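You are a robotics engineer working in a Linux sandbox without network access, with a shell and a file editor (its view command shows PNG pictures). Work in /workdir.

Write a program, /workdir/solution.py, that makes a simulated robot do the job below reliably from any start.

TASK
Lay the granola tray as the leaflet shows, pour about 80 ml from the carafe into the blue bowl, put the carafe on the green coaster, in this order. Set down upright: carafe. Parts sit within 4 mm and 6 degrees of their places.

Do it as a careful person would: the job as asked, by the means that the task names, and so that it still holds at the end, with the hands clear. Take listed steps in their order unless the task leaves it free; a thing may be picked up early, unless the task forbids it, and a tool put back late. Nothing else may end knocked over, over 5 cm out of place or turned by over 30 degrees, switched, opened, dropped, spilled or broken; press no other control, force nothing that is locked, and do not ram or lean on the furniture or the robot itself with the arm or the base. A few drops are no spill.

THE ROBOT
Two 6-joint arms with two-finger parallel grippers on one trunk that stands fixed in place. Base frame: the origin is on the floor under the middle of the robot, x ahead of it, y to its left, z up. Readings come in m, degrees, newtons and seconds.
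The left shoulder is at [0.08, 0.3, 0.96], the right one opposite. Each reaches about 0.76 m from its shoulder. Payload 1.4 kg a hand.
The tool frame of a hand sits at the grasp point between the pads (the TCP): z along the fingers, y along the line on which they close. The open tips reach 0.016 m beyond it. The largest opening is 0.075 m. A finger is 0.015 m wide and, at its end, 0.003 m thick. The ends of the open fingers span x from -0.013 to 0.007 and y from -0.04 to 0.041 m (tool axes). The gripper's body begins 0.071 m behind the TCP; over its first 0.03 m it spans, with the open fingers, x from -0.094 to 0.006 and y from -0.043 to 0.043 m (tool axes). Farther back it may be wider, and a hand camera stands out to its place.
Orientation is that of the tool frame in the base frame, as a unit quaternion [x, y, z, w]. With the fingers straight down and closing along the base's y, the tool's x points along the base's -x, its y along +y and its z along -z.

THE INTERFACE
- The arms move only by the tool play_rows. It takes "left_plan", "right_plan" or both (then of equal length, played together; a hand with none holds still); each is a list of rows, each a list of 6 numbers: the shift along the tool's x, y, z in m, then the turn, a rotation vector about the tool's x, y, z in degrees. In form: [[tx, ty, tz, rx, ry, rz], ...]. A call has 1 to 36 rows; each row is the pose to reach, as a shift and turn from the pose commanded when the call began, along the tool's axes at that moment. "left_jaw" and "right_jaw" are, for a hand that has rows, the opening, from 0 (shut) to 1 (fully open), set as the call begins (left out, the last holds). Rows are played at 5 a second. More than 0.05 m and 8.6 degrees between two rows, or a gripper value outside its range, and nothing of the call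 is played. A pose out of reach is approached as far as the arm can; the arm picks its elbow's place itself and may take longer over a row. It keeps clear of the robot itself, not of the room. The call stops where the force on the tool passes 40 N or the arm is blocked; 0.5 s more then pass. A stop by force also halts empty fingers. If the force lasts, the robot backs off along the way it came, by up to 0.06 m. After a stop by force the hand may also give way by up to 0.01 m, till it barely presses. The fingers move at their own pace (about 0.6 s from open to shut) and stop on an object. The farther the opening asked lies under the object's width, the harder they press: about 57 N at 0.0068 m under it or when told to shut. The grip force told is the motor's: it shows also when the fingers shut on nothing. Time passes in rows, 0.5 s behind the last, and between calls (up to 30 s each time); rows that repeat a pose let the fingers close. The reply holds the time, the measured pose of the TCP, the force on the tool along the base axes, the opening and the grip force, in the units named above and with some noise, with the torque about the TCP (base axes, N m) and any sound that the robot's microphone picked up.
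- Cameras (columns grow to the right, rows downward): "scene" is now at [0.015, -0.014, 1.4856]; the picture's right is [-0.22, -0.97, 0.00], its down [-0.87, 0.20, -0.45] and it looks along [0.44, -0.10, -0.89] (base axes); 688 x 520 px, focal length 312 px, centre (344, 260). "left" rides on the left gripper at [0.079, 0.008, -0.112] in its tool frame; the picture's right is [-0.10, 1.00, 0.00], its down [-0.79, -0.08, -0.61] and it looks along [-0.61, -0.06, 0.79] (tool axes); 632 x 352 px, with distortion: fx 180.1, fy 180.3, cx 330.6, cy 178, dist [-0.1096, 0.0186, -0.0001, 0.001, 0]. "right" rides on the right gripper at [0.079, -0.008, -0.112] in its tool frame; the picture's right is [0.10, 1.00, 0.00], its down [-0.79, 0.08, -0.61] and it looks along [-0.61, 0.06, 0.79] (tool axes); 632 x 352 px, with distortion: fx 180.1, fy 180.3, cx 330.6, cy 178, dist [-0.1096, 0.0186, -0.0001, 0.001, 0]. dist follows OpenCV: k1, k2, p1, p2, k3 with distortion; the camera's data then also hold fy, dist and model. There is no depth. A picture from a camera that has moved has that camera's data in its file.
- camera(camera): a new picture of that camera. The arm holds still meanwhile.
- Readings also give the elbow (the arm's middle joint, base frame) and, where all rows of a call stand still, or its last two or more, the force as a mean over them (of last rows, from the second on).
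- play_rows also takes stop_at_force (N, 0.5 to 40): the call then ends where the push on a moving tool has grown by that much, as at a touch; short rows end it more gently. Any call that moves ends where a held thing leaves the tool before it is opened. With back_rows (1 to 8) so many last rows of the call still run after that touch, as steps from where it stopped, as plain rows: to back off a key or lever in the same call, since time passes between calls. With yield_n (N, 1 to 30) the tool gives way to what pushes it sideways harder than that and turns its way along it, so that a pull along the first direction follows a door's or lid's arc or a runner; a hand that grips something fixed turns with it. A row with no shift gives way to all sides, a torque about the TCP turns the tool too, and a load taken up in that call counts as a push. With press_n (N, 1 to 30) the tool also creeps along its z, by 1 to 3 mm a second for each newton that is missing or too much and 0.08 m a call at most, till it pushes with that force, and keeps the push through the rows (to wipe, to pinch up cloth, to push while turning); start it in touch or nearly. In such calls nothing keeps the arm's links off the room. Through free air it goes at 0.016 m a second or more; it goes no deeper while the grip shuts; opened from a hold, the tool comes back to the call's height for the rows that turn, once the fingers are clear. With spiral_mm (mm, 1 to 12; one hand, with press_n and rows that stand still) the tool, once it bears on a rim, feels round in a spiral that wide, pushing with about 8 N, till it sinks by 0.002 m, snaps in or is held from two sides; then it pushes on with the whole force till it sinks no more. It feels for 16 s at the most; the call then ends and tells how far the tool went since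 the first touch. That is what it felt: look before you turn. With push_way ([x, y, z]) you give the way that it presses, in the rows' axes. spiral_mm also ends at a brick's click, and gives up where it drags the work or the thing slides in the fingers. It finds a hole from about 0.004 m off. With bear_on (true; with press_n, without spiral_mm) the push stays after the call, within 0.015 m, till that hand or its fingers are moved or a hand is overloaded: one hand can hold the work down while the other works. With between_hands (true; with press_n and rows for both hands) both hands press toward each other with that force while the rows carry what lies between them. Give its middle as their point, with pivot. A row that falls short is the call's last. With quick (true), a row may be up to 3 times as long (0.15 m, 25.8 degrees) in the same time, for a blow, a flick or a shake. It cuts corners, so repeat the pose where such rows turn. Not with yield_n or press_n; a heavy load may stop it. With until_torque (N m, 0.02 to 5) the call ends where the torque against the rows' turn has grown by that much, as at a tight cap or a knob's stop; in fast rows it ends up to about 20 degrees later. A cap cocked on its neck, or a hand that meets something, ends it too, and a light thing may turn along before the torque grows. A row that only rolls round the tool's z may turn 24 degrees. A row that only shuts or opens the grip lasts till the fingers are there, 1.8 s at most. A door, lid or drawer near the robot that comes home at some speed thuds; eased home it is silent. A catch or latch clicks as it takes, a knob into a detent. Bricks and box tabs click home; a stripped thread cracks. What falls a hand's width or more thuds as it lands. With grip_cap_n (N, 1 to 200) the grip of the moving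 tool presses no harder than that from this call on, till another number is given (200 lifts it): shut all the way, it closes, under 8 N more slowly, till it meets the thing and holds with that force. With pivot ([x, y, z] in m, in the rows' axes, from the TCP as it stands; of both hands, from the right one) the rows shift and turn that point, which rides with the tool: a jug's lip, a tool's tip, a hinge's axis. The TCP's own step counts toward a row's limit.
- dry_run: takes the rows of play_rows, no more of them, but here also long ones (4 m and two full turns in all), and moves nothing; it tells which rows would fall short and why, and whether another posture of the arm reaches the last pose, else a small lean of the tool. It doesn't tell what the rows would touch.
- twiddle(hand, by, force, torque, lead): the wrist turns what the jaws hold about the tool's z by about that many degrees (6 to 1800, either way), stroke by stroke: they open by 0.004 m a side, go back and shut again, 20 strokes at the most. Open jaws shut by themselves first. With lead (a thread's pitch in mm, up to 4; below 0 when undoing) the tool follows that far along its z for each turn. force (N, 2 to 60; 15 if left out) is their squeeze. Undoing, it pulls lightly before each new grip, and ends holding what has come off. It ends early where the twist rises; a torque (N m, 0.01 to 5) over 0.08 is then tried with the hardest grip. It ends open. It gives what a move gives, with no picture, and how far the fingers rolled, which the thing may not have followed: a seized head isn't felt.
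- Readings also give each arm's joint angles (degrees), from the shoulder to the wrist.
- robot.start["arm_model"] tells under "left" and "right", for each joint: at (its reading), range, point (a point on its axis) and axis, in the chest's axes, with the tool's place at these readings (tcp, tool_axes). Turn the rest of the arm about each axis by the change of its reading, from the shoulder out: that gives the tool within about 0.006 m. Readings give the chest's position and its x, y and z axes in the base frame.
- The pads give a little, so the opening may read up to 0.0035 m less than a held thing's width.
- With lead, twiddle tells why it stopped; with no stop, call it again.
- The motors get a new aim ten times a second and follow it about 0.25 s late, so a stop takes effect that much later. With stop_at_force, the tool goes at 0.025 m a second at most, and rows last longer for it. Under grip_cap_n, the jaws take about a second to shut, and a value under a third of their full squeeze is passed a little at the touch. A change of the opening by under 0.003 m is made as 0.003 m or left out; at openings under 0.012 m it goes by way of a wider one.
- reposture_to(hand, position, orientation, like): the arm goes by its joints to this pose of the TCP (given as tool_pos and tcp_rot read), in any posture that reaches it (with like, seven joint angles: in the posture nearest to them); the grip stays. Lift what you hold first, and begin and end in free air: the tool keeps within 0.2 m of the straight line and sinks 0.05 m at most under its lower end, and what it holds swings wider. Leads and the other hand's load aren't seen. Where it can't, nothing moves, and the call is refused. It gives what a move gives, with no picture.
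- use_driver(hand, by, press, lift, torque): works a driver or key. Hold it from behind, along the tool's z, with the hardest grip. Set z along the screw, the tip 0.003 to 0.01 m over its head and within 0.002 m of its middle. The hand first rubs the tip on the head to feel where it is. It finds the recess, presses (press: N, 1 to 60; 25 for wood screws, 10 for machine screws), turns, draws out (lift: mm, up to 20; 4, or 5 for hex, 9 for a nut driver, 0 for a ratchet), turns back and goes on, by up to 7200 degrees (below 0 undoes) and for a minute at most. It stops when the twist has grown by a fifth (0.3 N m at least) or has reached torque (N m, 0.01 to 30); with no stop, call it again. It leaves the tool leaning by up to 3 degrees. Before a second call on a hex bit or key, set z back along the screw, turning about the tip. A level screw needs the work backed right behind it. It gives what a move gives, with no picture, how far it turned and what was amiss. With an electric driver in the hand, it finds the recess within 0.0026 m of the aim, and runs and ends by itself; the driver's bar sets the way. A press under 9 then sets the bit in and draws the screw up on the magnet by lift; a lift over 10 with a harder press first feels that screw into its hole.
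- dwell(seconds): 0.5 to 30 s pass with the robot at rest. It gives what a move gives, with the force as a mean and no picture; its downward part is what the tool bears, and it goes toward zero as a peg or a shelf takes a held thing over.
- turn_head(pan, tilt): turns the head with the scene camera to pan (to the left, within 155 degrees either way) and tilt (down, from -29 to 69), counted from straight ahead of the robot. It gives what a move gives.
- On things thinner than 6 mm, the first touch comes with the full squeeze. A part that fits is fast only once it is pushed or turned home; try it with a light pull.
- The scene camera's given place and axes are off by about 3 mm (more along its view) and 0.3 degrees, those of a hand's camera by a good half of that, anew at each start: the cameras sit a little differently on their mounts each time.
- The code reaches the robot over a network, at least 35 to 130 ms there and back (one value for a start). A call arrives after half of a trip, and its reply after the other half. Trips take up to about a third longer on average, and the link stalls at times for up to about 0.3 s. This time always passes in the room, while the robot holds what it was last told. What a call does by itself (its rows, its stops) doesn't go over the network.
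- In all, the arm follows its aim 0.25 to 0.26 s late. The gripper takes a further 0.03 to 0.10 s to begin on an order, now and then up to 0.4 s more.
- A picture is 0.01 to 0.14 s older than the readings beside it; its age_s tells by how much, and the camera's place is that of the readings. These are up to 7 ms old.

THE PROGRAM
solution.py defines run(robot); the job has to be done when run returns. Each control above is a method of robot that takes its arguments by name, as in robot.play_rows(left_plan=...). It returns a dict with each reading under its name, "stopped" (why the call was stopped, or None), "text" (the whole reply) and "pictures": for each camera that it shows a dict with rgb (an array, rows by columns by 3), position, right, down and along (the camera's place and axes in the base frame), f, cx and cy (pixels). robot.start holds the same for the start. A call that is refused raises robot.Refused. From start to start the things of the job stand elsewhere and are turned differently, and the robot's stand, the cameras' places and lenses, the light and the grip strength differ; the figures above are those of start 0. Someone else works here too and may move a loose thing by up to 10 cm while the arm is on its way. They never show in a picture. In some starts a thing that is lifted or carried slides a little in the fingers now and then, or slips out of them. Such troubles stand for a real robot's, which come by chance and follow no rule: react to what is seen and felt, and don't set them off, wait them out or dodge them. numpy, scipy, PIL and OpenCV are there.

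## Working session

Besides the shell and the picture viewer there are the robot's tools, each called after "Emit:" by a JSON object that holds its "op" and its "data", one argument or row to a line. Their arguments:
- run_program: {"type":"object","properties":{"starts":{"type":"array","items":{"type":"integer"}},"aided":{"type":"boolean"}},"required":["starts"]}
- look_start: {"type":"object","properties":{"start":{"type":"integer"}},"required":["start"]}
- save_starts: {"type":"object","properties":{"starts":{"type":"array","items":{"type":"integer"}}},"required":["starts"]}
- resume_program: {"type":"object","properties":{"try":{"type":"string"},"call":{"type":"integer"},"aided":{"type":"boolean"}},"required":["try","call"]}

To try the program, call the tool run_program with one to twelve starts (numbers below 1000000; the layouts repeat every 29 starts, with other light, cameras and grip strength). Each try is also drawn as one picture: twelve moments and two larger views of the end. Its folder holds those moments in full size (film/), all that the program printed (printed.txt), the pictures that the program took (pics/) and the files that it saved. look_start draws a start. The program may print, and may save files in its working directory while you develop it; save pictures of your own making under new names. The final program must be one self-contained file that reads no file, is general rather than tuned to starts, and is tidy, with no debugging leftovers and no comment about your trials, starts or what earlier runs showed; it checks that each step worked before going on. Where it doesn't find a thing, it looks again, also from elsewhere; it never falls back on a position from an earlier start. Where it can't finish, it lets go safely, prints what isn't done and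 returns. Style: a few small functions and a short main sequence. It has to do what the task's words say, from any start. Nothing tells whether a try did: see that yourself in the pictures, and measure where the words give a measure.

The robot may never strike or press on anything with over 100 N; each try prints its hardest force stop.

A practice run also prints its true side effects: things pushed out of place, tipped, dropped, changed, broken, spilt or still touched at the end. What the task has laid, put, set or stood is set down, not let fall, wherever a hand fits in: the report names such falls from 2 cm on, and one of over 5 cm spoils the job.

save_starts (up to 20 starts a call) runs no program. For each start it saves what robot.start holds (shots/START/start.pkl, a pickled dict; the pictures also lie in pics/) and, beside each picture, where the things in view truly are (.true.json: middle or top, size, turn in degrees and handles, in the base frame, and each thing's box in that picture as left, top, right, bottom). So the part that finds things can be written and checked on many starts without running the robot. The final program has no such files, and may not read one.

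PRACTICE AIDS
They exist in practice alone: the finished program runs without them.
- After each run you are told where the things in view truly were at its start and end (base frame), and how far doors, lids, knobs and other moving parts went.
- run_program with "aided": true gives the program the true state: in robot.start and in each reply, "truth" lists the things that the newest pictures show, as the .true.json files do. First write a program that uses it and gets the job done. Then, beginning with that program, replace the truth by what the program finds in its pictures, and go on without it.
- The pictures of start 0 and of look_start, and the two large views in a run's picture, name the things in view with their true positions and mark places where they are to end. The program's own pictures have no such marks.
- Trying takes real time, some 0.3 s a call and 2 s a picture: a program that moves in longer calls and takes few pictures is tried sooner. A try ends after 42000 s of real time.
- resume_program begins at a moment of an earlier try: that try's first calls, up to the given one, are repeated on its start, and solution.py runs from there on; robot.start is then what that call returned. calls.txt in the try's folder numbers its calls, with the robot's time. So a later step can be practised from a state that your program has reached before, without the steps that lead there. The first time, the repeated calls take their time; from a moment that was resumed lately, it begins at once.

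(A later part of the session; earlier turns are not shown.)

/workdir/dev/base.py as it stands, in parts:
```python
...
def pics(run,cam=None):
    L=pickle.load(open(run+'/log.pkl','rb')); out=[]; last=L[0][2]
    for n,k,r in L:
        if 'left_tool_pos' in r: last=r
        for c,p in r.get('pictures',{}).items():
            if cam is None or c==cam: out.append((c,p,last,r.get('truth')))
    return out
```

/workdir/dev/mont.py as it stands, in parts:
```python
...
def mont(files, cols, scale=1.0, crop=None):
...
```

```bash
cd /workdir; ls; ls dev dev/parts runs; cat dev/build.sh; cat dev/parts/10_geometry.py dev/parts/20_things.py
```

```text
dev
pics
runs
shots
solution.py
start0
dev:
__pycache__
a.png
b.png
base.py
build.sh
cal1.py
cal2.py
cal3.py
ctl.py
ev1.py
ev2.py
fric.py
fric2.py
kin.py
leaf.pkl
leaf.py
leaflet_top.png
mont.py
parts
plan0.py
rec.py
see.py
sol.py
t1.py
t2.py
tab.py
util.py

dev/parts:
10_geometry.py
20_things.py
30_seeing.py
35_search.py
40_arm.py

runs:
003_start6
004_start0
005_start7
006_start2
006_start4
007_start10
008_start5
009_start0
009_start1
009_start11
009_start14
009_start18
009_start3
009_start6
009_start9
010_start14
#!/bin/bash
cat /workdir/dev/parts/*.py > /workdir/dev/sol.py
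"""Lays the granola tray, pours 80 ml into the bowl and sets the carafe on its coaster.

The scene camera finds the things. A Kalman filter lays their outlines on the edges in the
hand pictures, and so learns both where they are and how far the arms' readings are off.
Lengths are in metres, angles in radians, and a pose is a 4 x 4 matrix.
"""
import itertools
from dataclasses import dataclass

import cv2
import numpy as np
from numpy import degrees as deg, radians as rad
from numpy.linalg import inv, norm
from scipy.ndimage import gaussian_filter1d, uniform_filter1d
from scipy.spatial import ConvexHull
from scipy.spatial.transform import Rotation

MM = 0.001
X, Y, Z = range(3)


class Trouble(Exception):
    """A step did not work."""


# ---------------------------------------------------------------- poses and shapes

def spin(axis, angle):
    cos, sin = np.cos(angle), np.sin(angle)
    i, j = (axis + 1) % 3, (axis + 2) % 3
    T = np.tile(np.eye(4), np.shape(angle) + (1, 1))
    T[..., i, i], T[..., i, j], T[..., j, i], T[..., j, j] = cos, -sin, sin, cos
    return T


def shift(x=0.0, y=0.0, z=0.0):
    offset = np.stack(np.broadcast_arrays(x, y, z), -1)
    T = np.tile(np.eye(4), offset.shape[:-1] + (1, 1))
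    T[..., :3, 3] = offset
    return T


def pose(rotation, position):
    T = np.eye(4)
    T[:3, :3], T[:3, 3] = rotation.as_matrix(), position
    return T


def as_pose(twist):
    return pose(Rotation.from_rotvec(twist[3:]), twist[:3])


def as_twist(T):
    return np.r_[T[:3, 3], Rotation.from_matrix(T[:3, :3]).as_rotvec()]


def carry(T, points):
    return points @ np.swapaxes(T[..., :3, :3], -1, -2) + T[..., None, :3, 3]


def heading(T):
    return np.arctan2(T[1, 0], T[0, 0])


def slant(T):
    return np.arccos(np.clip(T[2, 2], -1, 1))


def levelled(T, height):
    return shift(T[0, 3], T[1, 3], height) @ spin(Z, heading(T))


def lathe(*profile, at=(0, 0), count=36):
    """Rings of points, from (radius, height) pairs in mm."""
    turn = np.linspace(0, 2 * np.pi, count, endpoint=False)
    return MM * np.vstack([np.c_[at[0] + r * np.cos(turn), at[1] + r * np.sin(turn), np.full(count, z)]
                           for r, z in profile])


def frame(half_x, half_y, z, at=(0, 0), count=12):
    """Points round a level rectangle, from sizes in mm."""
    corners = np.array([(-1, -1, 1), (1, -1, 1), (1, 1, 1), (-1, 1, 1)]) * (half_x, half_y, z) + (*at, 0)
    return MM * np.linspace(corners, np.roll(corners, -1, 0), count, endpoint=False).reshape(-1, 3)


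def block(*sections):
    """Corners of a convex piece, from sections (x from, x to, y from, y to, z) in mm."""
    return MM * np.array([(x, y, s[4]) for s in sections for x in s[:2] for y in s[2:4]])


# ---------------------------------------------------------------- the arms' build

UPPER_ARM, FOREARM, CRANK, WRIST, HAND, HAND_OFFSET = 0.264, 0.2522, rad(13.76), 0.0739, 0.1665, 0.0437
LOW, HIGH = rad([-100, -30, 28, -84, -84, -114]), rad([100, 112, 160, 84, 84, 114])
FRICTION_LAG = rad([0.33, 1.3, 1.05, 1.1, 0.65, 0.6])   # how far each joint trails its command
JOINT_SCATTER = rad([0.1, 0.2, 0.3, 0.22, 0.14, 0.2])   # how exactly a small step can be made
WIDEST = 0.075
FINGER = [block((-7, 7, 0, 3, 16), (-13, 7, 0, 5.5, 9), (-48, 7, 0, 17, -25)),
          block((-48, 7, 0, 17, -25), (-90, 7, 0, 26, -43), (-90, 7, 0, 26, -62))]
PALM = [block((-94, 7, -50, 50, -62), (-94, 7, -45, 45, -105)),
        block((-78, -10, -34, 34, -105), (-95, 10, -50, 50, -230)),
        block((-15, 102, -20, 20, -106), (-15, 102, -20, 20, -136))]


def forward(base, joints):
    swing, shoulder, elbow, pitch, yaw, roll = np.moveaxis(joints, -1, 0)
    return (shift(*base) @ spin(Z, swing) @ shift(0.02) @ spin(Y, shoulder) @ shift(z=UPPER_ARM)
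            @ spin(Y, elbow - CRANK) @ shift(z=FOREARM) @ spin(Y, pitch + CRANK) @ shift(z=WRIST)
            @ spin(X, yaw) @ spin(Z, roll) @ shift(HAND_OFFSET, 0, HAND))


def inverse(base, T):
    x, y, z = np.moveaxis((T @ [-HAND_OFFSET, 0, -HAND, 1])[..., :3] - base, -1, 0)
    swing = np.arctan2(y, x)
    R = spin(Z, -swing) @ T
    tip = np.arctan2(R[..., 0, 2], R[..., 2, 2]) % (2 * np.pi)
    out, up = np.hypot(x, y) - 0.02 - WRIST * np.sin(tip), z - WRIST * np.cos(tip)
    bend = np.arccos(np.clip((out**2 + up**2 - UPPER_ARM**2 - FOREARM**2) / (2 * UPPER_ARM * FOREARM), -1, 1))
    shoulder = np.arctan2(out, up) - np.arctan2(FOREARM * np.sin(bend), UPPER_ARM + FOREARM * np.cos(bend))
    return np.stack([swing, shoulder, bend + CRANK, tip - shoulder - bend - CRANK,
                     -np.arcsin(np.clip(R[..., 1, 2], -1, 1)), np.arctan2(R[..., 1, 0], R[..., 1, 1])], -1)


def slack(joints):
    return np.minimum(joints - LOW, HIGH - joints).min(-1)


def gripper(opening):
    """The hand as convex pieces in the tool frame."""
    return [(piece + (0, opening / 2, 0)) * (1, side, 1) for piece in FINGER for side in (1, -1)] + PALM


def clearance(tools, pieces, points):
    """For each tool pose, how near the pieces that ride with it come to any of the points."""
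    gaps = np.full(len(tools), 1.0)
    planes = [np.unique(ConvexHull(piece).equations.round(5), axis=0).astype(np.float32) for piece in pieces]
    for i, local in enumerate(carry(inv(tools), points).astype(np.float32)):
        local = local[norm(local - (0, 0, -0.06), axis=1) < 0.22]
        if len(local):
            gaps[i] = min((local @ plane[:, :3].T + plane[:, 3]).max(1).min() for plane in planes)
    return gaps


def grips(spots, leans, tilts=(0,), turns=(0,), bite=8):
    """Tool poses that close on a spot (mm) of a thing, this far (mm) beyond the grasp point."""
    return np.array([spin(Z, rad(turn)) @ shift(*np.multiply(spot, MM)) @ spin(X, rad(tilt))
                     @ spin(Y, rad(180 - lean)) @ shift(2 * MM, 0, -bite * MM)
                     for spot, lean, tilt, turn in itertools.product(spots, leans, tilts, turns)])


# ---------------------------------------------------------------- the things

TABLE, START_HEIGHT, FLOOR = 0.74, 0.744, 10 * MM     # FLOOR: the tray's, above the table
ANY_EDGE, DARK_LINE = "any edge", "dark line"

# A tone is log brightness, log red/green and log green/blue. These are middle and spread, against the table's.
COLOURS = {"table": ((-0.2, 0, 0.03), (0.6, 0.035, 0.09)),
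           "white": ((0.1, 0.05, -0.03), (0.6, 0.045, 0.07)),
           "wood": ((-0.4, 0.29, 0.39), (0.8, 0.13, 0.16)),
           "cork": ((-0.7, -0.3, 0.17), (0.7, 0.14, 0.12)),
           "blue": ((0, -0.17, -0.24), (1.2, 0.16, 0.15)),
           "oats": ((-0.9, 0.24, 0.33), (1.0, 0.13, 0.19)),
           "green": ((-0.6, -0.54, 0.37), (0.9, 0.24, 0.2)),
           "steel": ((-0.9, 0.03, -0.03), (0.6, 0.1, 0.13)),
           "syrup": ((-1.2, 0.53, 0.4), (0.6, 0.2, 0.3))}


def turns(*degrees):
    return spin(Z, rad(np.arange(*degrees)))


@dataclass
class Outline:
    """A convex piece of a thing, and how the tone changes from outside it to inside."""
    points: np.ndarray
    step: object
    rough: float = 0.2 * MM
    side: int = 0           # 1 or -1: only the half toward or away from the camera shows


@dataclass
class Kind:
    name: str
    solid: np.ndarray       # points on its surface; the origin is the middle of its foot
    outlines: list
    marks: list             # (points, colour, weight) that tell it in a picture; the first is round
    headings: np.ndarray = None     # the turns to try in a search, unless it is round
    grips: np.ndarray = None
    width: float = 0.0      # between the pads
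    opening: float = 0.0    # of the fingers round it, where room is scarce
    squeeze: float = 0.0


def dots(*profile, at=(0, 0)):
    return lathe(*profile, at=at, count=10)


def oval_bar(*sections):
    """Points round oval sections (x, half width, half thickness, height) in mm."""
    turn = np.linspace(0, 2 * np.pi, 12, endpoint=False)
    return MM * np.vstack([np.c_[np.full(12, x), w * np.cos(turn), z + t * np.sin(turn)] for x, w, t, z in sections])


def leaflet_kind():
    sheet = lambda points: carry(spin(Y, rad(-70)) @ shift(141 * MM), points)
    page = np.vstack([frame(141 * share, 210 * share, 0) for share in (1, 0.8, 0.6, 0.4)])
    marks = [(sheet(frame(136, 205, 0, count=8)), "white", 0.7), (sheet(frame(150, 219, 0, count=8)), "white", -0.5),
             (sheet(frame(100, 150, 0)), DARK_LINE, 1)]
    return Kind("leaflet", sheet(page), [], marks, turns(-12, 13, 2))


def tray_kind():
    box, coaster = np.r_[frame(150, 115, 0), frame(150, 115, 20)], (-100, -65)
    solid = np.r_[frame(147, 112, 20, count=30), frame(26, 109, 15, (108, 0), count=24)]
    outlines = [Outline(box, (0, 0.35, 0.35)), Outline(lathe((40, 12), at=coaster), (0, -0.6, -0.2))]
    marks = [(dots((33, 12), at=coaster), "cork", 0.3), (frame(142, 107, 15, count=8), "wood", 0.7),
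             (frame(160, 125, 10, count=8), "wood", -0.7)]
    return Kind("tray", solid, outlines, marks, turns(0, 360, 3))


def bowl_kind():
    body = lathe((38, 1), (45, 8), (49, 18), (52, 30), (54, 40), (59.3, 47))
    marks = [(dots((53, 47), (45, 47)), "blue", 1), (lathe((66, 45), count=20), "blue", -0.7)]
    return Kind("bowl", body, [Outline(body, (0, -0.15, -0.25), 0.6 * MM)], marks)


def cluster_kind():
    body = lathe((6, 0.5), (12, 5), (14.4, 11.5), (12, 18), (6, 22.5), count=16)
    marks = [(dots((9, 12), (4, 12)), "oats", 0.75), (dots((24, 12)), "oats", -1.2), (dots((27, 12)), "white", 0.25)]
    return Kind("cluster", body, [Outline(body, (0, 0.2, 0.35), 1.2 * MM)], marks)


def spoon_kind():
    handle = oval_bar((-98, 4, 2, 4), (-92, 9.5, 4, 4.5), (-50, 11, 6, 8.5), (10, 10, 7, 14.5))
    head = oval_bar((40, 6, 1, 13), (55, 18, 5, 8), (70, 20, 6, 7), (85, 16, 4, 8), (99, 4, 1, 12))
    marks = [(dots((5, 9), at=(-44, 0)), "green", 0.1), (frame(48, 5, 9, (-44, 0), 5), "green", 0.65),
             (frame(63, 19, 9, (-44, 0), 5), "green", -0.5), (dots((12, 8), at=(70, 0)), "steel", 0.25)]
    return Kind("spoon", np.r_[handle, head], [Outline(handle, (0, -0.6, 0.1), 0.5 * MM)], marks, turns(0, 360, 3))


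def pot_kind():
    body, mouth = lathe((21.5, 0), (22.5, 15), (22.5, 30), (22.5, 44)), lathe((18.5, 44))
    outlines = [Outline(body, ANY_EDGE), Outline(mouth, (0, 0.5, 0.3), side=1), Outline(mouth, (-0.4, 0, 0), side=-1)]
    marks = [(dots((8, 38), (3, 38)), "syrup", 0.6), (dots((22, 44)), "white", 0.4)]
    return Kind("pot", body, outlines, marks)


def carafe_kind():
    body = lathe((26, 0), (26, 25), (25.5, 50), (24.5, 75), (20, 95), (20, 112))
    outlines = [Outline(lathe((19, 111)), DARK_LINE), Outline(lathe((25.5, 1), (25, 55)), ANY_EDGE, 0.6 * MM)]
    marks = [(lathe((19, 111), count=24), DARK_LINE, 0.9), (dots((11, 111), (28, 111)), DARK_LINE, -0.6),
             (dots((12, 12), (12, 35)), "white", 0.4), (dots((12, 12), (12, 35)), DARK_LINE, -1)]
    return Kind("carafe", body, outlines, marks)


LEAFLET, TRAY, BOWL, CLUSTER = leaflet_kind(), tray_kind(), bowl_kind(), cluster_kind()
SPOON, POT, CARAFE = spoon_kind(), pot_kind(), carafe_kind()
```

```bash
cd /workdir; cat dev/parts/30_seeing.py dev/parts/35_search.py dev/parts/40_arm.py
```

```text
# ---------------------------------------------------------------- seeing

class Belief:
    """One Gaussian over all errors: of the arms, of the cameras and of the things' poses."""

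    def __init__(self):
        self.mean, self.cov = np.zeros(0), np.zeros((0, 0))

    def add(self, sigma):
        part = np.arange(len(sigma)) + len(self.mean)
        self.mean, self.cov = np.pad(self.mean, (0, len(sigma))), np.pad(self.cov, (0, len(sigma)))
        self.forget(part, sigma)
        return part

    def forget(self, part, sigma, keep=0.0):
        self.mean[part] *= keep
        self.cov[part] *= keep
        self.cov[:, part] *= keep
        self.cov[part, part] += np.square(sigma) * (1 - keep**2)


def spread(across, up, tilt, turn):
    """Standard deviations of a pose, from mm and degrees."""
    return np.r_[across * MM, across * MM, up * MM, rad([tilt, tilt, turn])]


class Thing:
    def __init__(self, belief, kind):
        self.belief, self.kind, self.error = belief, kind, belief.add(np.zeros(6))
        self.anchor = self.holder = None

    def put(self, at, sigma, holder=None):
        self.anchor, self.holder = at if holder is None else inv(holder.pose()) @ at, holder
        self.belief.forget(self.error, sigma)

    def pose(self, state=None):
        state = self.belief.mean if state is None else state
        own = self.anchor @ as_pose(state[self.error])
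        return own if self.holder is None else self.holder.pose(state) @ own


def camera_pose(picture):
    axes = np.column_stack([picture[name] for name in ("right", "down", "along")])
    return pose(Rotation.from_matrix(axes), picture["position"])


class View:
    """A picture, with a function that gives the camera's pose from the errors that it depends on."""

    def __init__(self, picture, belief, pose_of, errors, hidden_by=()):
        self.belief, self.pose_of, self.errors = belief, pose_of, errors
        self.focal = np.array([picture["f"], picture.get("fy", picture["f"])])
        self.centre, self.lens = np.array([picture["cx"], picture["cy"]]), picture.get("dist", np.zeros(5))
        self.rgb = picture["rgb"].astype(np.float32)
        logs = np.log(cv2.GaussianBlur(self.rgb, (0, 0), 0.7) + 6)
        self.tone = np.dstack([logs.mean(2), -np.diff(logs, axis=2)])
        self.free = np.pad(np.ones(np.subtract(logs.shape[:2], 4), np.float32), 2)
        for piece in hidden_by:
            rim = self.silhouette(piece, self.pose())[0]
            if len(rim):
                cv2.fillPoly(self.free, [self.pixels(rim).round().astype(np.int32)], 0)

    def pose(self):
        return self.pose_of(self.belief.mean)

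    def pixels(self, points, camera=None):
        local = carry(inv(self.pose() if camera is None else camera), points)
        x, y = np.moveaxis(local[..., :2] / np.maximum(local[..., 2:], MM), -1, 0)
        k1, k2, p1, p2, k3 = self.lens
        r = x * x + y * y
        gain = 1 + r * (k1 + r * (k2 + r * k3))
        bent = np.stack([x * gain + 2 * p1 * x * y + p2 * (r + 2 * x * x),
                         y * gain + 2 * p2 * x * y + p1 * (r + 2 * y * y)], -1)
        return np.clip(bent * self.focal + self.centre, -3000, 3000)

    @staticmethod
    def sample(image, pixels):
        return cv2.remap(image, pixels.astype(np.float32), None, cv2.INTER_LINEAR)

    def silhouette(self, points, camera):
        """Points 3 pixels apart on the outline of a convex piece, and its normals in the picture."""
        local = carry(inv(camera), points)
        ahead = local[:, 2] > 0.25 * norm(local[:, :2], axis=1)
        if ahead.sum() < 3:
            return np.zeros((0, 3)), np.zeros((0, 2))
        flat = (1000 * local[ahead, :2] / local[ahead, 2:]).astype(np.float32)
        corners = points[ahead][cv2.convexHull(flat, returnPoints=False)[:, 0]]
        loop = np.linspace(corners, np.roll(corners, -1, 0), 8, endpoint=False, axis=1).reshape(-1, 3)
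        loop = np.r_[loop, loop[:1]]
        way = np.r_[0, np.cumsum(np.clip(norm(np.diff(self.pixels(loop, camera), axis=0), axis=1), 1e-6, 100))]
        stations = np.arange(0, way[-1], min(3, way[-1] / 24))
        before, rim, after = (np.column_stack([np.interp(stations + d, way, c, period=way[-1]) for c in loop.T])
                              for d in (-1.5, 0, 1.5))
        du, dv = (self.pixels(after, camera) - self.pixels(before, camera)).T
        return rim, np.c_[dv, -du] / (np.hypot(du, dv)[:, None] + 1e-9)

    def edges(self, pixels, normals, step, reach):
        """How far along each normal the best edge lies, and how well it shows (0 to 1)."""
        offsets = np.arange(-reach - 4, reach + 4.1, 0.5)
        line = pixels[:, None] + offsets[:, None] * normals[:, None]
        across = (normals[:, ::-1] * (-1, 1))[:, None]
        tone, rgb = (sum(self.sample(image, line + k * across) for k in (-1, 0, 1)) / 3
                     for image in (self.tone, self.rgb))
        tone = uniform_filter1d(tone, 3, axis=1)
        inside, middle, outside = tone[:, 4:-12], tone[:, 8:-8], tone[:, 12:-4]
        if step == DARK_LINE:
            match = (np.minimum(inside, outside) - middle)[..., 0] / 0.15
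        elif step == ANY_EDGE:
            match = norm((inside - outside) * (1, 2, 2), axis=2) / 0.2
        else:
            match = (inside - outside) @ step / np.dot(step, step)
        match *= uniform_filter1d(self.sample(self.free, line), 15, axis=1)[:, 8:-8] > 0.99
        best = np.argmax(np.tanh(match) * (1 - 0.4 * (offsets[8:-8] / (reach + 2))**2), 1)
        each = np.arange(len(best))
        if step == DARK_LINE:
            sharp = -gaussian_filter1d(tone[..., 0], 1.5, axis=1, order=2) * -1
        else:
            inner, outer = rgb[each, best + 4] + 1, rgb[each, best + 12] + 1
            shade = 1 if step == ANY_EDGE else ((outer * inner).sum(1) / (inner * inner).sum(1))[:, None]
            sharp = np.einsum("ntc,nc->nt", gaussian_filter1d(rgb, 1, axis=1, order=1), outer - shade * inner)
        near = best[:, None] + 8 + np.arange(-3, 4)
        sharp = np.take_along_axis(sharp, near, 1)
        peak = np.maximum(sharp - 0.6 * sharp.max(1, keepdims=True), 0) + 1e-9
        return (peak * offsets[near]).sum(1) / peak.sum(1), np.clip(2.5 * match[each, best] - 0.75, 0, 1)

    def matches(self, outlines, camera, reach):
        """Rows of: outline point, normal, edge pixel, strength, scatter in pixels, outline number."""
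        rows = [np.zeros((0, 10))]
        for number, outline in enumerate(outlines):
            points, normals = self.silhouette(outline.points, camera)
            if len(points) == 0:
                continue
            pixels = self.pixels(points, camera)
            outward = points[:, :2] - outline.points[:, :2].mean(0)
            facing = outward @ camera[:2, 3] / (norm(outward, axis=1) * norm(camera[:2, 3]) + 1e-9)
            shown = (self.sample(self.free, pixels[None])[0] > 0.99) & (outline.side * (facing - 0.35 * outline.side) >= 0)
            if shown.any():
                points, normals, pixels = points[shown], normals[shown], pixels[shown]
                offset, strength = self.edges(pixels, normals, outline.step, reach)
                scatter = np.hypot(0.5, outline.rough * self.focal[0] / norm(points - camera[:3, 3], axis=1))
                rows.append(np.c_[points, normals, pixels + offset[:, None] * normals, strength, scatter,
                                  np.full(len(points), number)])
        return np.vstack(rows)

    def fit(self, thing, least=0.4):
        """Lays the thing's outlines on the picture. Where enough of them fit, the belief learns from it."""
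        belief, outlines = self.belief, thing.kind.outlines
        active = np.r_[self.errors, thing.error]
        nudges = 1e-5 * np.eye(len(belief.mean))[active]
        camera = lambda state: inv(thing.pose(state)) @ self.pose_of(state)
        state, prior = belief.mean, belief.cov[np.ix_(active, active)]
        moves = np.array([as_twist(inv(camera(state)) @ camera(state + nudge)) for nudge in nudges]).T / 1e-5

        def slopes(points, at):
            here = self.pixels(points, at)
            return here, np.stack([self.pixels(points, at @ as_pose(d)) - here for d in 1e-5 * np.eye(6)], -1) / 1e-5 @ moves

        here, slope = slopes(np.vstack([outline.points for outline in outlines]), camera(state))
        shown = self.sample(self.free, here[None])[0] > 0.99
        if not shown.any():
            return False
        doubt = np.median(np.sqrt(np.einsum("nij,jk,nik->n", slope, prior, slope))[shown])
        for reach in np.geomspace(np.clip(2 * doubt + 2, 4, 30), 3, 4).round():
            rows = self.matches(outlines, camera(state), reach)
            if len(rows) < 12:
                return False
            here, slope = slopes(rows[:, :3], camera(state))
            normals, strength, scatter = rows[:, 3:5], rows[:, 7], rows[:, 8]
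            swell = rows[:, 9:] == np.arange(len(outlines))
            design = np.c_[np.einsum("ni,nij->nj", normals, slope), swell]
            step = np.r_[(state - belief.mean)[active], np.zeros(len(outlines))]
            target = ((rows[:, 5:7] - here) * normals).sum(1) + design @ step
            joint = np.diag(np.r_[np.zeros(len(active)), np.full(len(outlines), 0.35**2)])
            joint[:len(active), :len(active)] = prior
            for width in np.geomspace(reach / 2, max(reach / 8, 0.5), 4):
                scale = np.maximum(width, 1.5 * scatter)
                weight = 0.4 * strength / (1 + ((target - design @ step) / scale)**2)**2 / scale**2
                info = design.T @ (weight[:, None] * design)
                gain = inv(np.eye(len(joint)) + info @ joint)
                pull = gain @ design.T @ (weight * target)
                step = joint @ pull
            state = belief.mean + belief.cov[:, active] @ pull[:len(active)]
        good = strength * (np.abs(target - design @ step) < 2 * scatter)
        self.debug = dict(rows=rows, miss=target - design @ step, good=good, swell=step[len(active):], doubt=doubt)
        if good.sum() < max(10, least * len(rows)):
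            return False
        learned = belief.cov[:, active] @ (gain @ info)[:len(active), :len(active)] @ belief.cov[active]
        belief.mean, belief.cov = state, belief.cov - (learned + learned.T) / 2
        return True


def area(x_from, x_to, y_from, y_to, z):
    """A grid of points at one height."""
    x, y = np.meshgrid(np.arange(x_from, x_to, 3.5 * MM), np.arange(y_from, y_to, 3.5 * MM))
    return np.dstack([x, y, np.full_like(x, z)])


def likeness(view, colour, cast):
    """For each pixel, how well it matches a colour (0 to 1)."""
    if colour == DARK_LINE:
        dark = cv2.morphologyEx(view.tone[..., 0], cv2.MORPH_BLACKHAT, np.ones((5, 5), np.uint8))
        return view.free * np.tanh(dark / 0.15)
    middle, width = np.float32(COLOURS[colour])
    return view.free * np.exp(-0.5 * (((view.tone - cast - middle) / width)**4).sum(2))


def search(view, kind, cast, spots, allowed):
    """The likeliest poses of a kind of thing on a grid of spots, best first, each after its score."""
    maps = {colour: likeness(view, colour, cast) for _, colour, _ in kind.marks}
    centre = kind.marks[0][0].mean(0) * (1, 1, 0)

    def score(marks, places, turn):
        return sum(weight / len(points) * view.sample(maps[colour], view.pixels(places + turn[:, :3, :3] @ (point - centre)))
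                   for points, colour, weight in marks for point in points)

    rough = score(kind.marks if kind.headings is None else kind.marks[:1], spots, np.eye(4)[None]) * allowed
    places = spots.reshape(-1, 3)[np.argsort(-rough, axis=None)[:min(800, np.count_nonzero(rough))]]
    if len(places) == 0:
        return []
    headings = np.eye(4)[None] if kind.headings is None else kind.headings
    scores, found = score(kind.marks, places[:, None], headings), []
    while len(found) < 6 and scores.max() > 0:
        i, j = np.unravel_index(scores.argmax(), scores.shape)
        found.append((scores[i, j], shift(*places[i]) @ headings[j] @ shift(*-centre)))
        scores[norm(places - places[i], axis=1) < 24 * MM] = 0
    return found


# ---------------------------------------------------------------- moving

FLEX = spread(1.5, 1.5, 0.35, 0.35)     # the part of an arm's error that changes with its posture


class Arm:
    """Moves to true poses: it makes up for the errors of the readings and for the joints' friction."""

    def __init__(self, robot, belief, side):
        self.robot, self.belief, self.side = robot, belief, side
        self.base = np.add(robot.start["arm_model"][side]["point"][0][:2] + [0], robot.start["chest position"])
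        self.zero = belief.add(rad([1.5, 1.5, 1.5, 3, 3, 3]))
        self.stand = belief.add(np.full(3, 8 * MM))
        self.flex = belief.add(FLEX)
        self.mount_error = belief.add(spread(1.2, 2, 0.15, 0.15))
        self.aim = self.read(robot.start)
        self.joints, self.way = inverse(self.base, self.aim), np.zeros(6)
        self.mount = inv(self.aim) @ camera_pose(robot.start["pictures"][side])

    def read(self, reply):
        self.opening = reply[self.side + "_opening"]
        return pose(Rotation.from_quat(reply[self.side + "_tcp_rot"]), reply[self.side + "_tool_pos"])

    def note(self, reading):
        joints = inverse(self.base, reading)
        self.belief.forget(self.flex, FLEX, keep=0.995 * np.exp(-norm(joints - self.joints) / 1.2))
        self.joints = joints

    def pose(self, state=None):
        state = self.belief.mean if state is None else state
        return forward(self.base + state[self.stand], self.joints + state[self.zero]) @ as_pose(state[self.flex])

    def joints_for(self, T):
        state = self.belief.mean
        return inverse(self.base + state[self.stand], T @ inv(as_pose(state[self.flex]))) - state[self.zero]

    def look(self):
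        picture = self.robot.camera(camera=self.side)["pictures"][self.side]
        self.note(camera_pose(picture) @ inv(self.mount))
        return View(picture, self.belief, lambda state: self.pose(state) @ self.mount @ as_pose(state[self.mount_error]),
                    np.r_[self.zero, self.stand, self.flex, self.mount_error],
                    [carry(self.pose(), piece) for piece in gripper(self.opening)[:5]])
```

```bash
cd /workdir; cat dev/ctl.py dev/rec.py dev/util.py dev/ev1.py dev/ev2.py solution.py
```

```text
from kin import *
class Arm:
    def __init__(s,bot,h):
        s.bot=bot; s.h=h; s.base=BASE[h]; s.aim=s.T(); s.way=np.zeros(6); s.hist=[]
    def T(s): return reading(s.bot.last,s.h)
    def q(s): return ik(s.base,s.T())
    def send(s,aims,**k):
        fine=[]; at=ik(s.base,s.aim)
        for q in aims:
            d=as_vec(inv(fk(s.base,at))@fk(s.base,q)); n=int(max(norm(d[:3])/0.042,deg(norm(d[3:]))/7.5))+1
            fine+=list(np.linspace(at,q,n+1)[1:]); at=q
        poses=fk(s.base,np.array(fine))
        for i in range(0,len(poses),36):
            rows=[as_vec(inv(s.aim)@P) for P in poses[i:i+36]]
            rows=[[float(x) for x in np.r_[r[:3],deg(r[3:])]] for r in rows]
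            r=s.bot.call('play_rows',**{s.h+'_plan':rows},**k)
            s.aim=poses[i:i+36][-1]
            if r['stopped']: s.aim=s.T(); return False
        return True
    def follow(s,path,tol=0.08,hold=0,**k):
        q0=at=s.q(); w0=s.way.copy(); c0=ik(s.base,s.aim); lead=c0-at; aims=[]
        for q in path:
            moving=np.abs(q-at)>rad(tol); way=np.where(moving,np.sign(q-at),s.way)
            lead=lead+0.9*BAND*(way-s.way); s.way=way
            at=np.where(moving,q,at); aims.append(at+lead)
        ok=s.send(aims+aims[-1:]*hold,**k)
        s.hist.append((q0,c0,w0,path[-1],ik(s.base,s.aim),s.way.copy(),s.q(),len(path),s.bot.last[s.h+'_ft_force'],s.bot.last[s.h+'_torque']))
        return ok
    def go(s,G,step=0.03,turn=5,joint=False,**k):
        T=s.T(); D=as_vec(inv(T)@G)
        n=int(max(1,np.ceil(norm(D[:3])/step),np.ceil(deg(norm(D[3:]))/turn)))
        f=np.arange(1,n+1)/n
        if norm(D[:3])>0.012: f=np.r_[f[:-1],1-0.4/n,1-0.12/n,1]
        if joint: a,b=s.q(),ik(s.base,G); path=a+(b-a)*f[:,None]
        else: path=[ik(s.base,T@as_pose(D*x)) for x in f]
        s.follow(path,**k); return (s.T()[:3,3]-G[:3,3])*1e3
class Bot:
    def __init__(s,robot):
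        s.r=robot; s.last=robot.start; s.log=[('start',None,robot.start)]
        s.arm={h:Arm(s,h) for h in ('left','right')}
    def call(s,name,**k):
        r=getattr(s.r,name)(**k); s.log.append((name,k,r))
        if 'left_tool_pos' in r: s.last=r
        if r.get('stopped'): print('STOP',name,r['stopped'])
        return r
    def cam(s,c): return s.call('camera',camera=c)
    def save(s,f='log.pkl'): pickle.dump(s.log,open(f,'wb')); pickle.dump({h:a.hist for h,a in s.arm.items()},open('hist.pkl','wb'))
import pickle
class Rec:
    """logging proxy round the robot"""
    def __init__(s,robot):
        s.r=robot; s.start=robot.start; s.Refused=robot.Refused; s.log=[('start',None,robot.start)]
    def __getattr__(s,name):
        f=getattr(s.r,name)
        def call(**k):
            r=f(**k); s.log.append((name,k,r)); return r
        return call
    def save(s,f='log.pkl'): pickle.dump(s.log,open(f,'wb'))
import sys; sys.path.insert(0,'/workdir/dev')
from kin import *
from base import proj,projc,rays,pics
from mont import mont
np.set_printoptions(precision=2,suppress=True,linewidth=200)
def truth_of(tr,name): return [t for t in tr if name in t['name']]
def tray_truth(tr):
    t=truth_of(tr,'bamboo')[0]; return shift(t['centre'][0],t['centre'][1],0.74)@spin(Z,rad(t['yaw']))
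def circ(c,r,z,n=60):
    a=np.linspace(0,2*np.pi,n,endpoint=False); return np.c_[c[0]+r*np.cos(a),c[1]+r*np.sin(a),np.full(n,z)]
def seg(a,b,n=30): return np.linspace(a,b,n)
def rect(hx,hy,z,n=30):
    c=[(-hx,-hy,z),(hx,-hy,z),(hx,hy,z),(-hx,hy,z)]; return np.vstack([seg(c[i],c[(i+1)%4],n) for i in range(4)])
def app(T,P): return np.asarray(P)@T[:3,:3].T+T[:3,3]
def big(p,s=3,gamma=0.7): return cv2.resize((255*(p['rgb'][...,::-1]/255.)**gamma).astype(np.uint8),None,fx=s,fy=s,interpolation=cv2.INTER_CUBIC)
def dots(im,uv,s=3,col=(0,0,255),r=1):
    for u,v in uv:
        if np.isfinite(u) and abs(u)<3000 and abs(v)<3000: cv2.circle(im,(int(round((u+.5)*s*16-8)),int(round((v+.5)*s*16-8))),int(r*16),col,-1,cv2.LINE_AA,4)
def draw(im,p,C,P,s=3,col=(0,0,255),r=1):
    Xc=app(inv(C),P); Xc=Xc[Xc[:,2]>0.3*np.hypot(Xc[:,0],Xc[:,1])]; dots(im,projc(p,Xc),s,col,r)
def plane_view(p,C,o,ex,ey,xr,yr,S=6,gamma=.8,grid=10,gain=None):
    """picture resampled on the plane o + x ex + y ey (x, y in mm)"""
    gx,gy=np.meshgrid(xr[0]+(np.arange(int((xr[1]-xr[0])*S))+.5)/S,yr[1]-(np.arange(int((yr[1]-yr[0])*S))+.5)/S)
    W=np.array(o)+gx[...,None]*1e-3*np.array(ex)+gy[...,None]*1e-3*np.array(ey)
    uv=proj(p,C,W).astype(np.float32); im=cv2.remap(p['rgb'][...,::-1].astype(np.float32),uv[...,0],uv[...,1],cv2.INTER_CUBIC).clip(0,255)
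    if gain: lo,hi=np.percentile(im,gain); im=((im-lo)/(hi-lo)*255).clip(0,255)
    im=(255*(im/255)**gamma).astype(np.uint8)
    if grid:
      for x in range(int(np.ceil(xr[0]/grid))*grid,int(xr[1])+1,grid):
        for y in range(int(np.ceil(yr[0]/grid))*grid,int(yr[1])+1,grid):
            cv2.circle(im,(int((x-xr[0])*S),int((yr[1]-y)*S)),1,(0,0,255) if x==0 or y==0 else (255,0,0),-1)
    return im
def side_view(p,C,o,xr,yr,**k):
    d=np.array(o)-C[:3,3]; d[2]=0; d/=norm(d); return plane_view(p,C,o,np.cross(d,[0,0,1]),[0,0,1],xr,yr,**k)
import sys,pickle; sys.path.insert(0,'/workdir/dev')
from sol import *
import util as U, time
np.set_printoptions(precision=1,suppress=True,linewidth=200)
class Fake:
    def __init__(s,st): s.start=st
    def camera(s,camera): return s.next
KIND={'bamboo':TRAY,'bowl':BOWL,'cluster':CLUSTER,'spoon':SPOON,'syrup':POT,'carafe':CARAFE}
def tp(t,z=0.744): return shift(*t['centre'][:2],z)@spin(Z,rad(t['yaw']))
def overlay(v,th,S=4,size=90):
    d=v.debug; cam=inv(th.pose())@v.pose(); r=d['rows']; uv=v.pixels(r[:,:3],cam); c=uv.mean(0)
    im=U.big({'rgb':v.rgb},S,0.7); U.dots(im,uv,S,(255,0,0),1); U.dots(im,r[d['good']>.3,5:7],S,(0,255,255),1); U.dots(im,r[(d['good']<=.3)&(r[:,7]>.3),5:7],S,(0,0,255),1)
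    h=max(np.ptp(uv,axis=0).max()/2+12,25)*S
    return cv2.resize(cv2.getRectSubPix(im,(int(2*h),int(2*h)),tuple((c+.5)*S)),(size*4,size*4),interpolation=cv2.INTER_AREA)
def process(run,cb):
    L=pickle.load(open(run+'/log.pkl','rb')); rb=Fake(L[0][2]); B=Belief(); arms={h:Arm(rb,B,h) for h in ('left','right')}
    se=B.add(spread(3,5,.3,.3)); tray=Thing(B,TRAY); th=Thing(B,None); i=0
    for n,k,r in L[1:]:
        if n!='camera': continue
        c=k['camera']; tr=r['truth']; rb.next=r
        if c=='scene':
            C=camera_pose(r['pictures'][c]); v=View(r['pictures'][c],B,lambda s,C=C:C@as_pose(s[se]),se)
            if tray.anchor is None: T0=tp(U.truth_of(tr,'bamboo')[0],.74); tray.put(T0,spread(.3,0,0,.3))
        else: v=arms[c].look()
        ok=v.fit(tray); cb(i,c,v,tray,ok,T0,B,arms,se)
        name={2:'bowl',3:'cluster',4:'cluster',6:'spoon',7:'syrup',8:'carafe'}.get(i)
        if name:
            t=U.truth_of(tr,name); t=min(t,key=lambda t:norm(np.subtract(t['centre'],arms[c].pose()[:3,3]))); th.kind=KIND[name]; th.put(tp(t),spread(3,1,0.2,3))
            ok=v.fit(th); cb(i,c,v,th,ok,tp(t),B,arms,se)
        i+=1
if __name__=='__main__':
    ims=[]
    def cb(i,c,v,th,ok,T,B,arms,se):
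        if not hasattr(v,'debug'): return
        d=v.debug; e=as_twist(inv(T)@th.pose())
        if th.kind is not TRAY or i==0: print(i,c,th.kind.name,ok,'%d/%d'%(d['good'].sum(),len(d['good'])),'doubt %.0f'%d['doubt'],'swell',np.round(d['swell']*10),'err',(th.pose()-T)[:3,3]*1e3,'%.1f'%deg(e[5]),*([B.mean[se][:3]*1e3] if i==0 else []))
        if i in (2,4,6,7,8) and th.kind is not TRAY: ims.append(overlay(v,th))
        del v.debug
    for s in sys.argv[1:]: process(f'/workdir/runs/009_start{s}',cb)
    cv2.imwrite('/workdir/dev/a.png',U.mont(ims,5,1))
from ev1 import *
import glob,json
def cases():
    for s in (0,1,3,6,9,11,14,18):
        c,p,r,tr=U.pics(f'/workdir/runs/009_start{s}')[3]; yield 'r%d'%s,p,tr
    if len(sys.argv)>1:
      for s in range(40):
        yield 's%d'%s,pickle.load(open(f'/workdir/shots/{s}/start.pkl','rb'))['pictures']['scene'],json.load(open(glob.glob(f'/workdir/shots/{s}/pics/*scene*.true.json')[0]))['things']
for name,p,tr in cases():
    C=camera_pose(p); v=View(p,Belief(),lambda s:C,[]); t0=time.time()
    A=area(.25,.75,-.7,.55,.74); cast=np.median(v.sample(v.tone,v.pixels(A)).reshape(-1,3),0).astype(np.float32)
    A=area(.45,.95,-.35,.35,.74); f=search(v,LEAFLET,cast,A,1); Lf=f[0][1]; line='%s leaf %.2f (%.0f,%.0f,%.0f)'%(name,f[0][0],*(Lf[:2,3]*1e3),deg(heading(Lf)))
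    for t in U.truth_of(tr,'breakfast leaflet'): line+='[%.0f,%.0f,%.0f]'%(t['centre'][0]*1e3-96,t['centre'][1]*1e3,t['yaw']+90)
    for n,K in KIND.items():
        A=area(.15,.8,-.8,.7,.74 if K is TRAY else .744); loc=carry(inv(Lf),A); ok=~((loc[...,0]>-.02)&(np.abs(loc[...,1])<.3))
        f=search(v,K,cast,A,ok); Ts=[tp(t) for t in U.truth_of(tr,n) if 'centre' in t]
        good=[[(s,norm((G-T)[:2,3])*1e3,deg(heading(inv(G)@T))) for s,T in f if norm((G-T)[:2,3])<.02][:1] for G in Ts]; good=sum(good,[])
        bad=[(s,T) for s,T in f if all(norm((G-T)[:2,3])>.05 for G in Ts)]
        line+=' | %s '%K.name[:4]+(('%.2f e%.0f'%(min(g[0] for g in good),max(g[1] for g in good))+(' y%.0f'%good[0][2] if K.headings is not None else '')) if len(good)>=max(1,len(Ts)) else 'MISS')+(' /%.2f@%.0f,%.0f'%(bad[0][0],*bad[0][1][:2,3]*100) if bad else '')
    print(line,'%.1fs'%(time.time()-t0))
import sys,os; sys.path.insert(0,'/workdir/dev')
from ctl import *
def run(robot):
    b=Bot(robot)
    try:
        b.cam('right'); b.cam('right'); b.cam('right'); b.call('dwell',seconds=0.5); b.cam('right'); b.call('dwell',seconds=2); b.cam('right'); b.cam('scene')
    finally: b.save()
```

```bash
cd /workdir/dev; cat > t1.py <<'E'
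from ev1 import *
ims=[]
for s in (0,1,3,6):
    c,p,r,tr=U.pics(f'/workdir/runs/009_start{s}')[3]; ims.append(p['rgb'][40:420,:,::-1].copy())
cv2.imwrite('a.png',U.mont(ims,2,1.3))
for t in tr: print({k:v for k,v in t.items() if k!='box'})
E
python t1.py; cat mont.py base.py | head -60
```

```text
{'name': 'blue bowl', 'centre': [0.565, 0.262, 0.768], 'size': [0.12, 0.118, 0.048], 'yaw': -87.0, 'tilt': 0, 'foot_top_z': [0.744, 0.792]}
{'name': 'breakfast spoon', 'centre': [0.511, -0.468, 0.754], 'size': [0.198, 0.041, 0.022], 'yaw': -2.0, 'tilt': 0, 'foot_top_z': [0.743, 0.766]}
{'name': 'syrup pot', 'centre': [0.445, -0.35, 0.766], 'size': [0.045, 0.045, 0.044], 'yaw': -92.0, 'tilt': 0, 'foot_top_z': [0.744, 0.788]}
{'name': 'large granola cluster', 'centre': [0.424, 0.369, 0.755], 'size': [0.029, 0.03, 0.023], 'yaw': -87.0, 'tilt': 0, 'foot_top_z': [0.744, 0.767]}
{'name': 'large granola cluster', 'centre': [0.409, 0.298, 0.755], 'size': [0.029, 0.03, 0.023], 'yaw': -37.0, 'tilt': 0, 'foot_top_z': [0.744, 0.767]}
{'name': 'large granola cluster', 'centre': [0.432, 0.23, 0.755], 'size': [0.029, 0.03, 0.023], 'yaw': 13.0, 'tilt': 0, 'foot_top_z': [0.744, 0.767]}
{'name': 'bamboo granola tray', 'centre': [0.479, -0.061, 0.75], 'size': [0.3, 0.23, 0.02], 'yaw': 171.0, 'tilt': 0, 'foot_top_z': [0.74, 0.76]}
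{'name': 'carafe', 'centre': [0.591, -0.34, 0.8], 'size': [0.052, 0.052, 0.112], 'yaw': -92.0, 'tilt': 0, 'foot_top_z': [0.744, 0.856]}
{'name': 'green coaster', 'top': [0.587, -0.012, 0.752], 'size': [0.072, 0.072], 'yaw': -9.0}
import sys, cv2, numpy as np
def mont(files, cols, scale=1.0, crop=None):
    ims=[]
    for f in files:
        im=cv2.imread(f) if isinstance(f,str) else f
        if crop: im=im[crop[1]:crop[3],crop[0]:crop[2]]
        im=cv2.resize(im,None,fx=scale,fy=scale,interpolation=cv2.INTER_CUBIC if scale>1 else cv2.INTER_AREA)
        ims.append(im)
    h=max(i.shape[0] for i in ims); w=max(i.shape[1] for i in ims)
    rows=(len(ims)+cols-1)//cols
    out=np.zeros((rows*h,cols*w,3),np.uint8)
    for k,i in enumerate(ims):
        out[(k//cols)*h:(k//cols)*h+i.shape[0],(k%cols)*w:(k%cols)*w+i.shape[1]]=i
    return out
import pickle, numpy as np, cv2
from scipy.spatial.transform import Rotation as Rot

def rv(v): return Rot.from_rotvec(np.asarray(v,float)).as_matrix()
def logR(R): return Rot.from_matrix(R).as_rotvec()
def Rz(d): return rv([0,0,np.radians(d)])
def Ry(d): return rv([0,np.radians(d),0])
def Rx(d): return rv([np.radians(d),0,0])
def pose(R,p):
    T=np.eye(4); T[:3,:3]=R; T[:3,3]=p; return T
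inv=np.linalg.inv
DOWN=np.diag([-1.,1,-1])
def tool(p,az=0,lean=0,roll=0):
    return pose(Rz(az)@Ry(-lean)@DOWN@Rz(roll),p)
def reading(r,h): return pose(Rot.from_quat(r[h+'_tcp_rot']).as_matrix(),r[h+'_tool_pos'])
def campose(p):
    M=np.column_stack([p['right'],p['down'],p['along']]); u,_,v=np.linalg.svd(M)
    return pose(u@v,p['position'])
J=[0,1,3,4,5,6]
class Arm:
    def __init__(s,start,h):
        m=start['arm_model'][h]; c=np.array(start['chest position'])
        s.q0=np.radians(m['at'])[J]; s.lim=np.radians(m['range'])[J]
        s.pt=np.array(m['point'])[J]+c; a=np.array(m['axis'])[J]; s.ax=a/np.linalg.norm(a,axis=1)[:,None]
        u,_,v=np.linalg.svd(np.array(m['tool_axes']).T); s.T0=pose(u@v,np.array(m['tcp'])+c)
    def fk(s,q,full=False):
        T=np.eye(4); P=[];A=[]
        for i in range(6):
            P.append(T[:3,:3]@s.pt[i]+T[:3,3]); A.append(T[:3,:3]@s.ax[i])
            R=cv2.Rodrigues(s.ax[i]*(q[i]-s.q0[i]))[0]
            T=T@pose(R,s.pt[i]-R@s.pt[i])
        T=T@s.T0
        return (T,np.array(P),np.array(A)) if full else T
    def jac(s,q):
        T,P,A=s.fk(q,True)
        return T,np.vstack([np.cross(A,T[:3,3]-P).T,A.T])
    def ik(s,G,q=None):
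        q=s.q0.copy() if q is None else q.copy()
        for it in range(60):
            T,Jm=s.jac(q)
            e=np.r_[G[:3,3]-T[:3,3],logR(G[:3,:3]@T[:3,:3].T)]
            if np.abs(e).max()<1e-5: break
            d=np.linalg.solve(Jm.T@Jm+1e-4*np.eye(6),Jm.T@e)
            q=np.clip(q+d*min(1,0.4/np.abs(d).max()),s.lim[:,0],s.lim[:,1])
        return q,np.abs(e).max()
class Bot:
```

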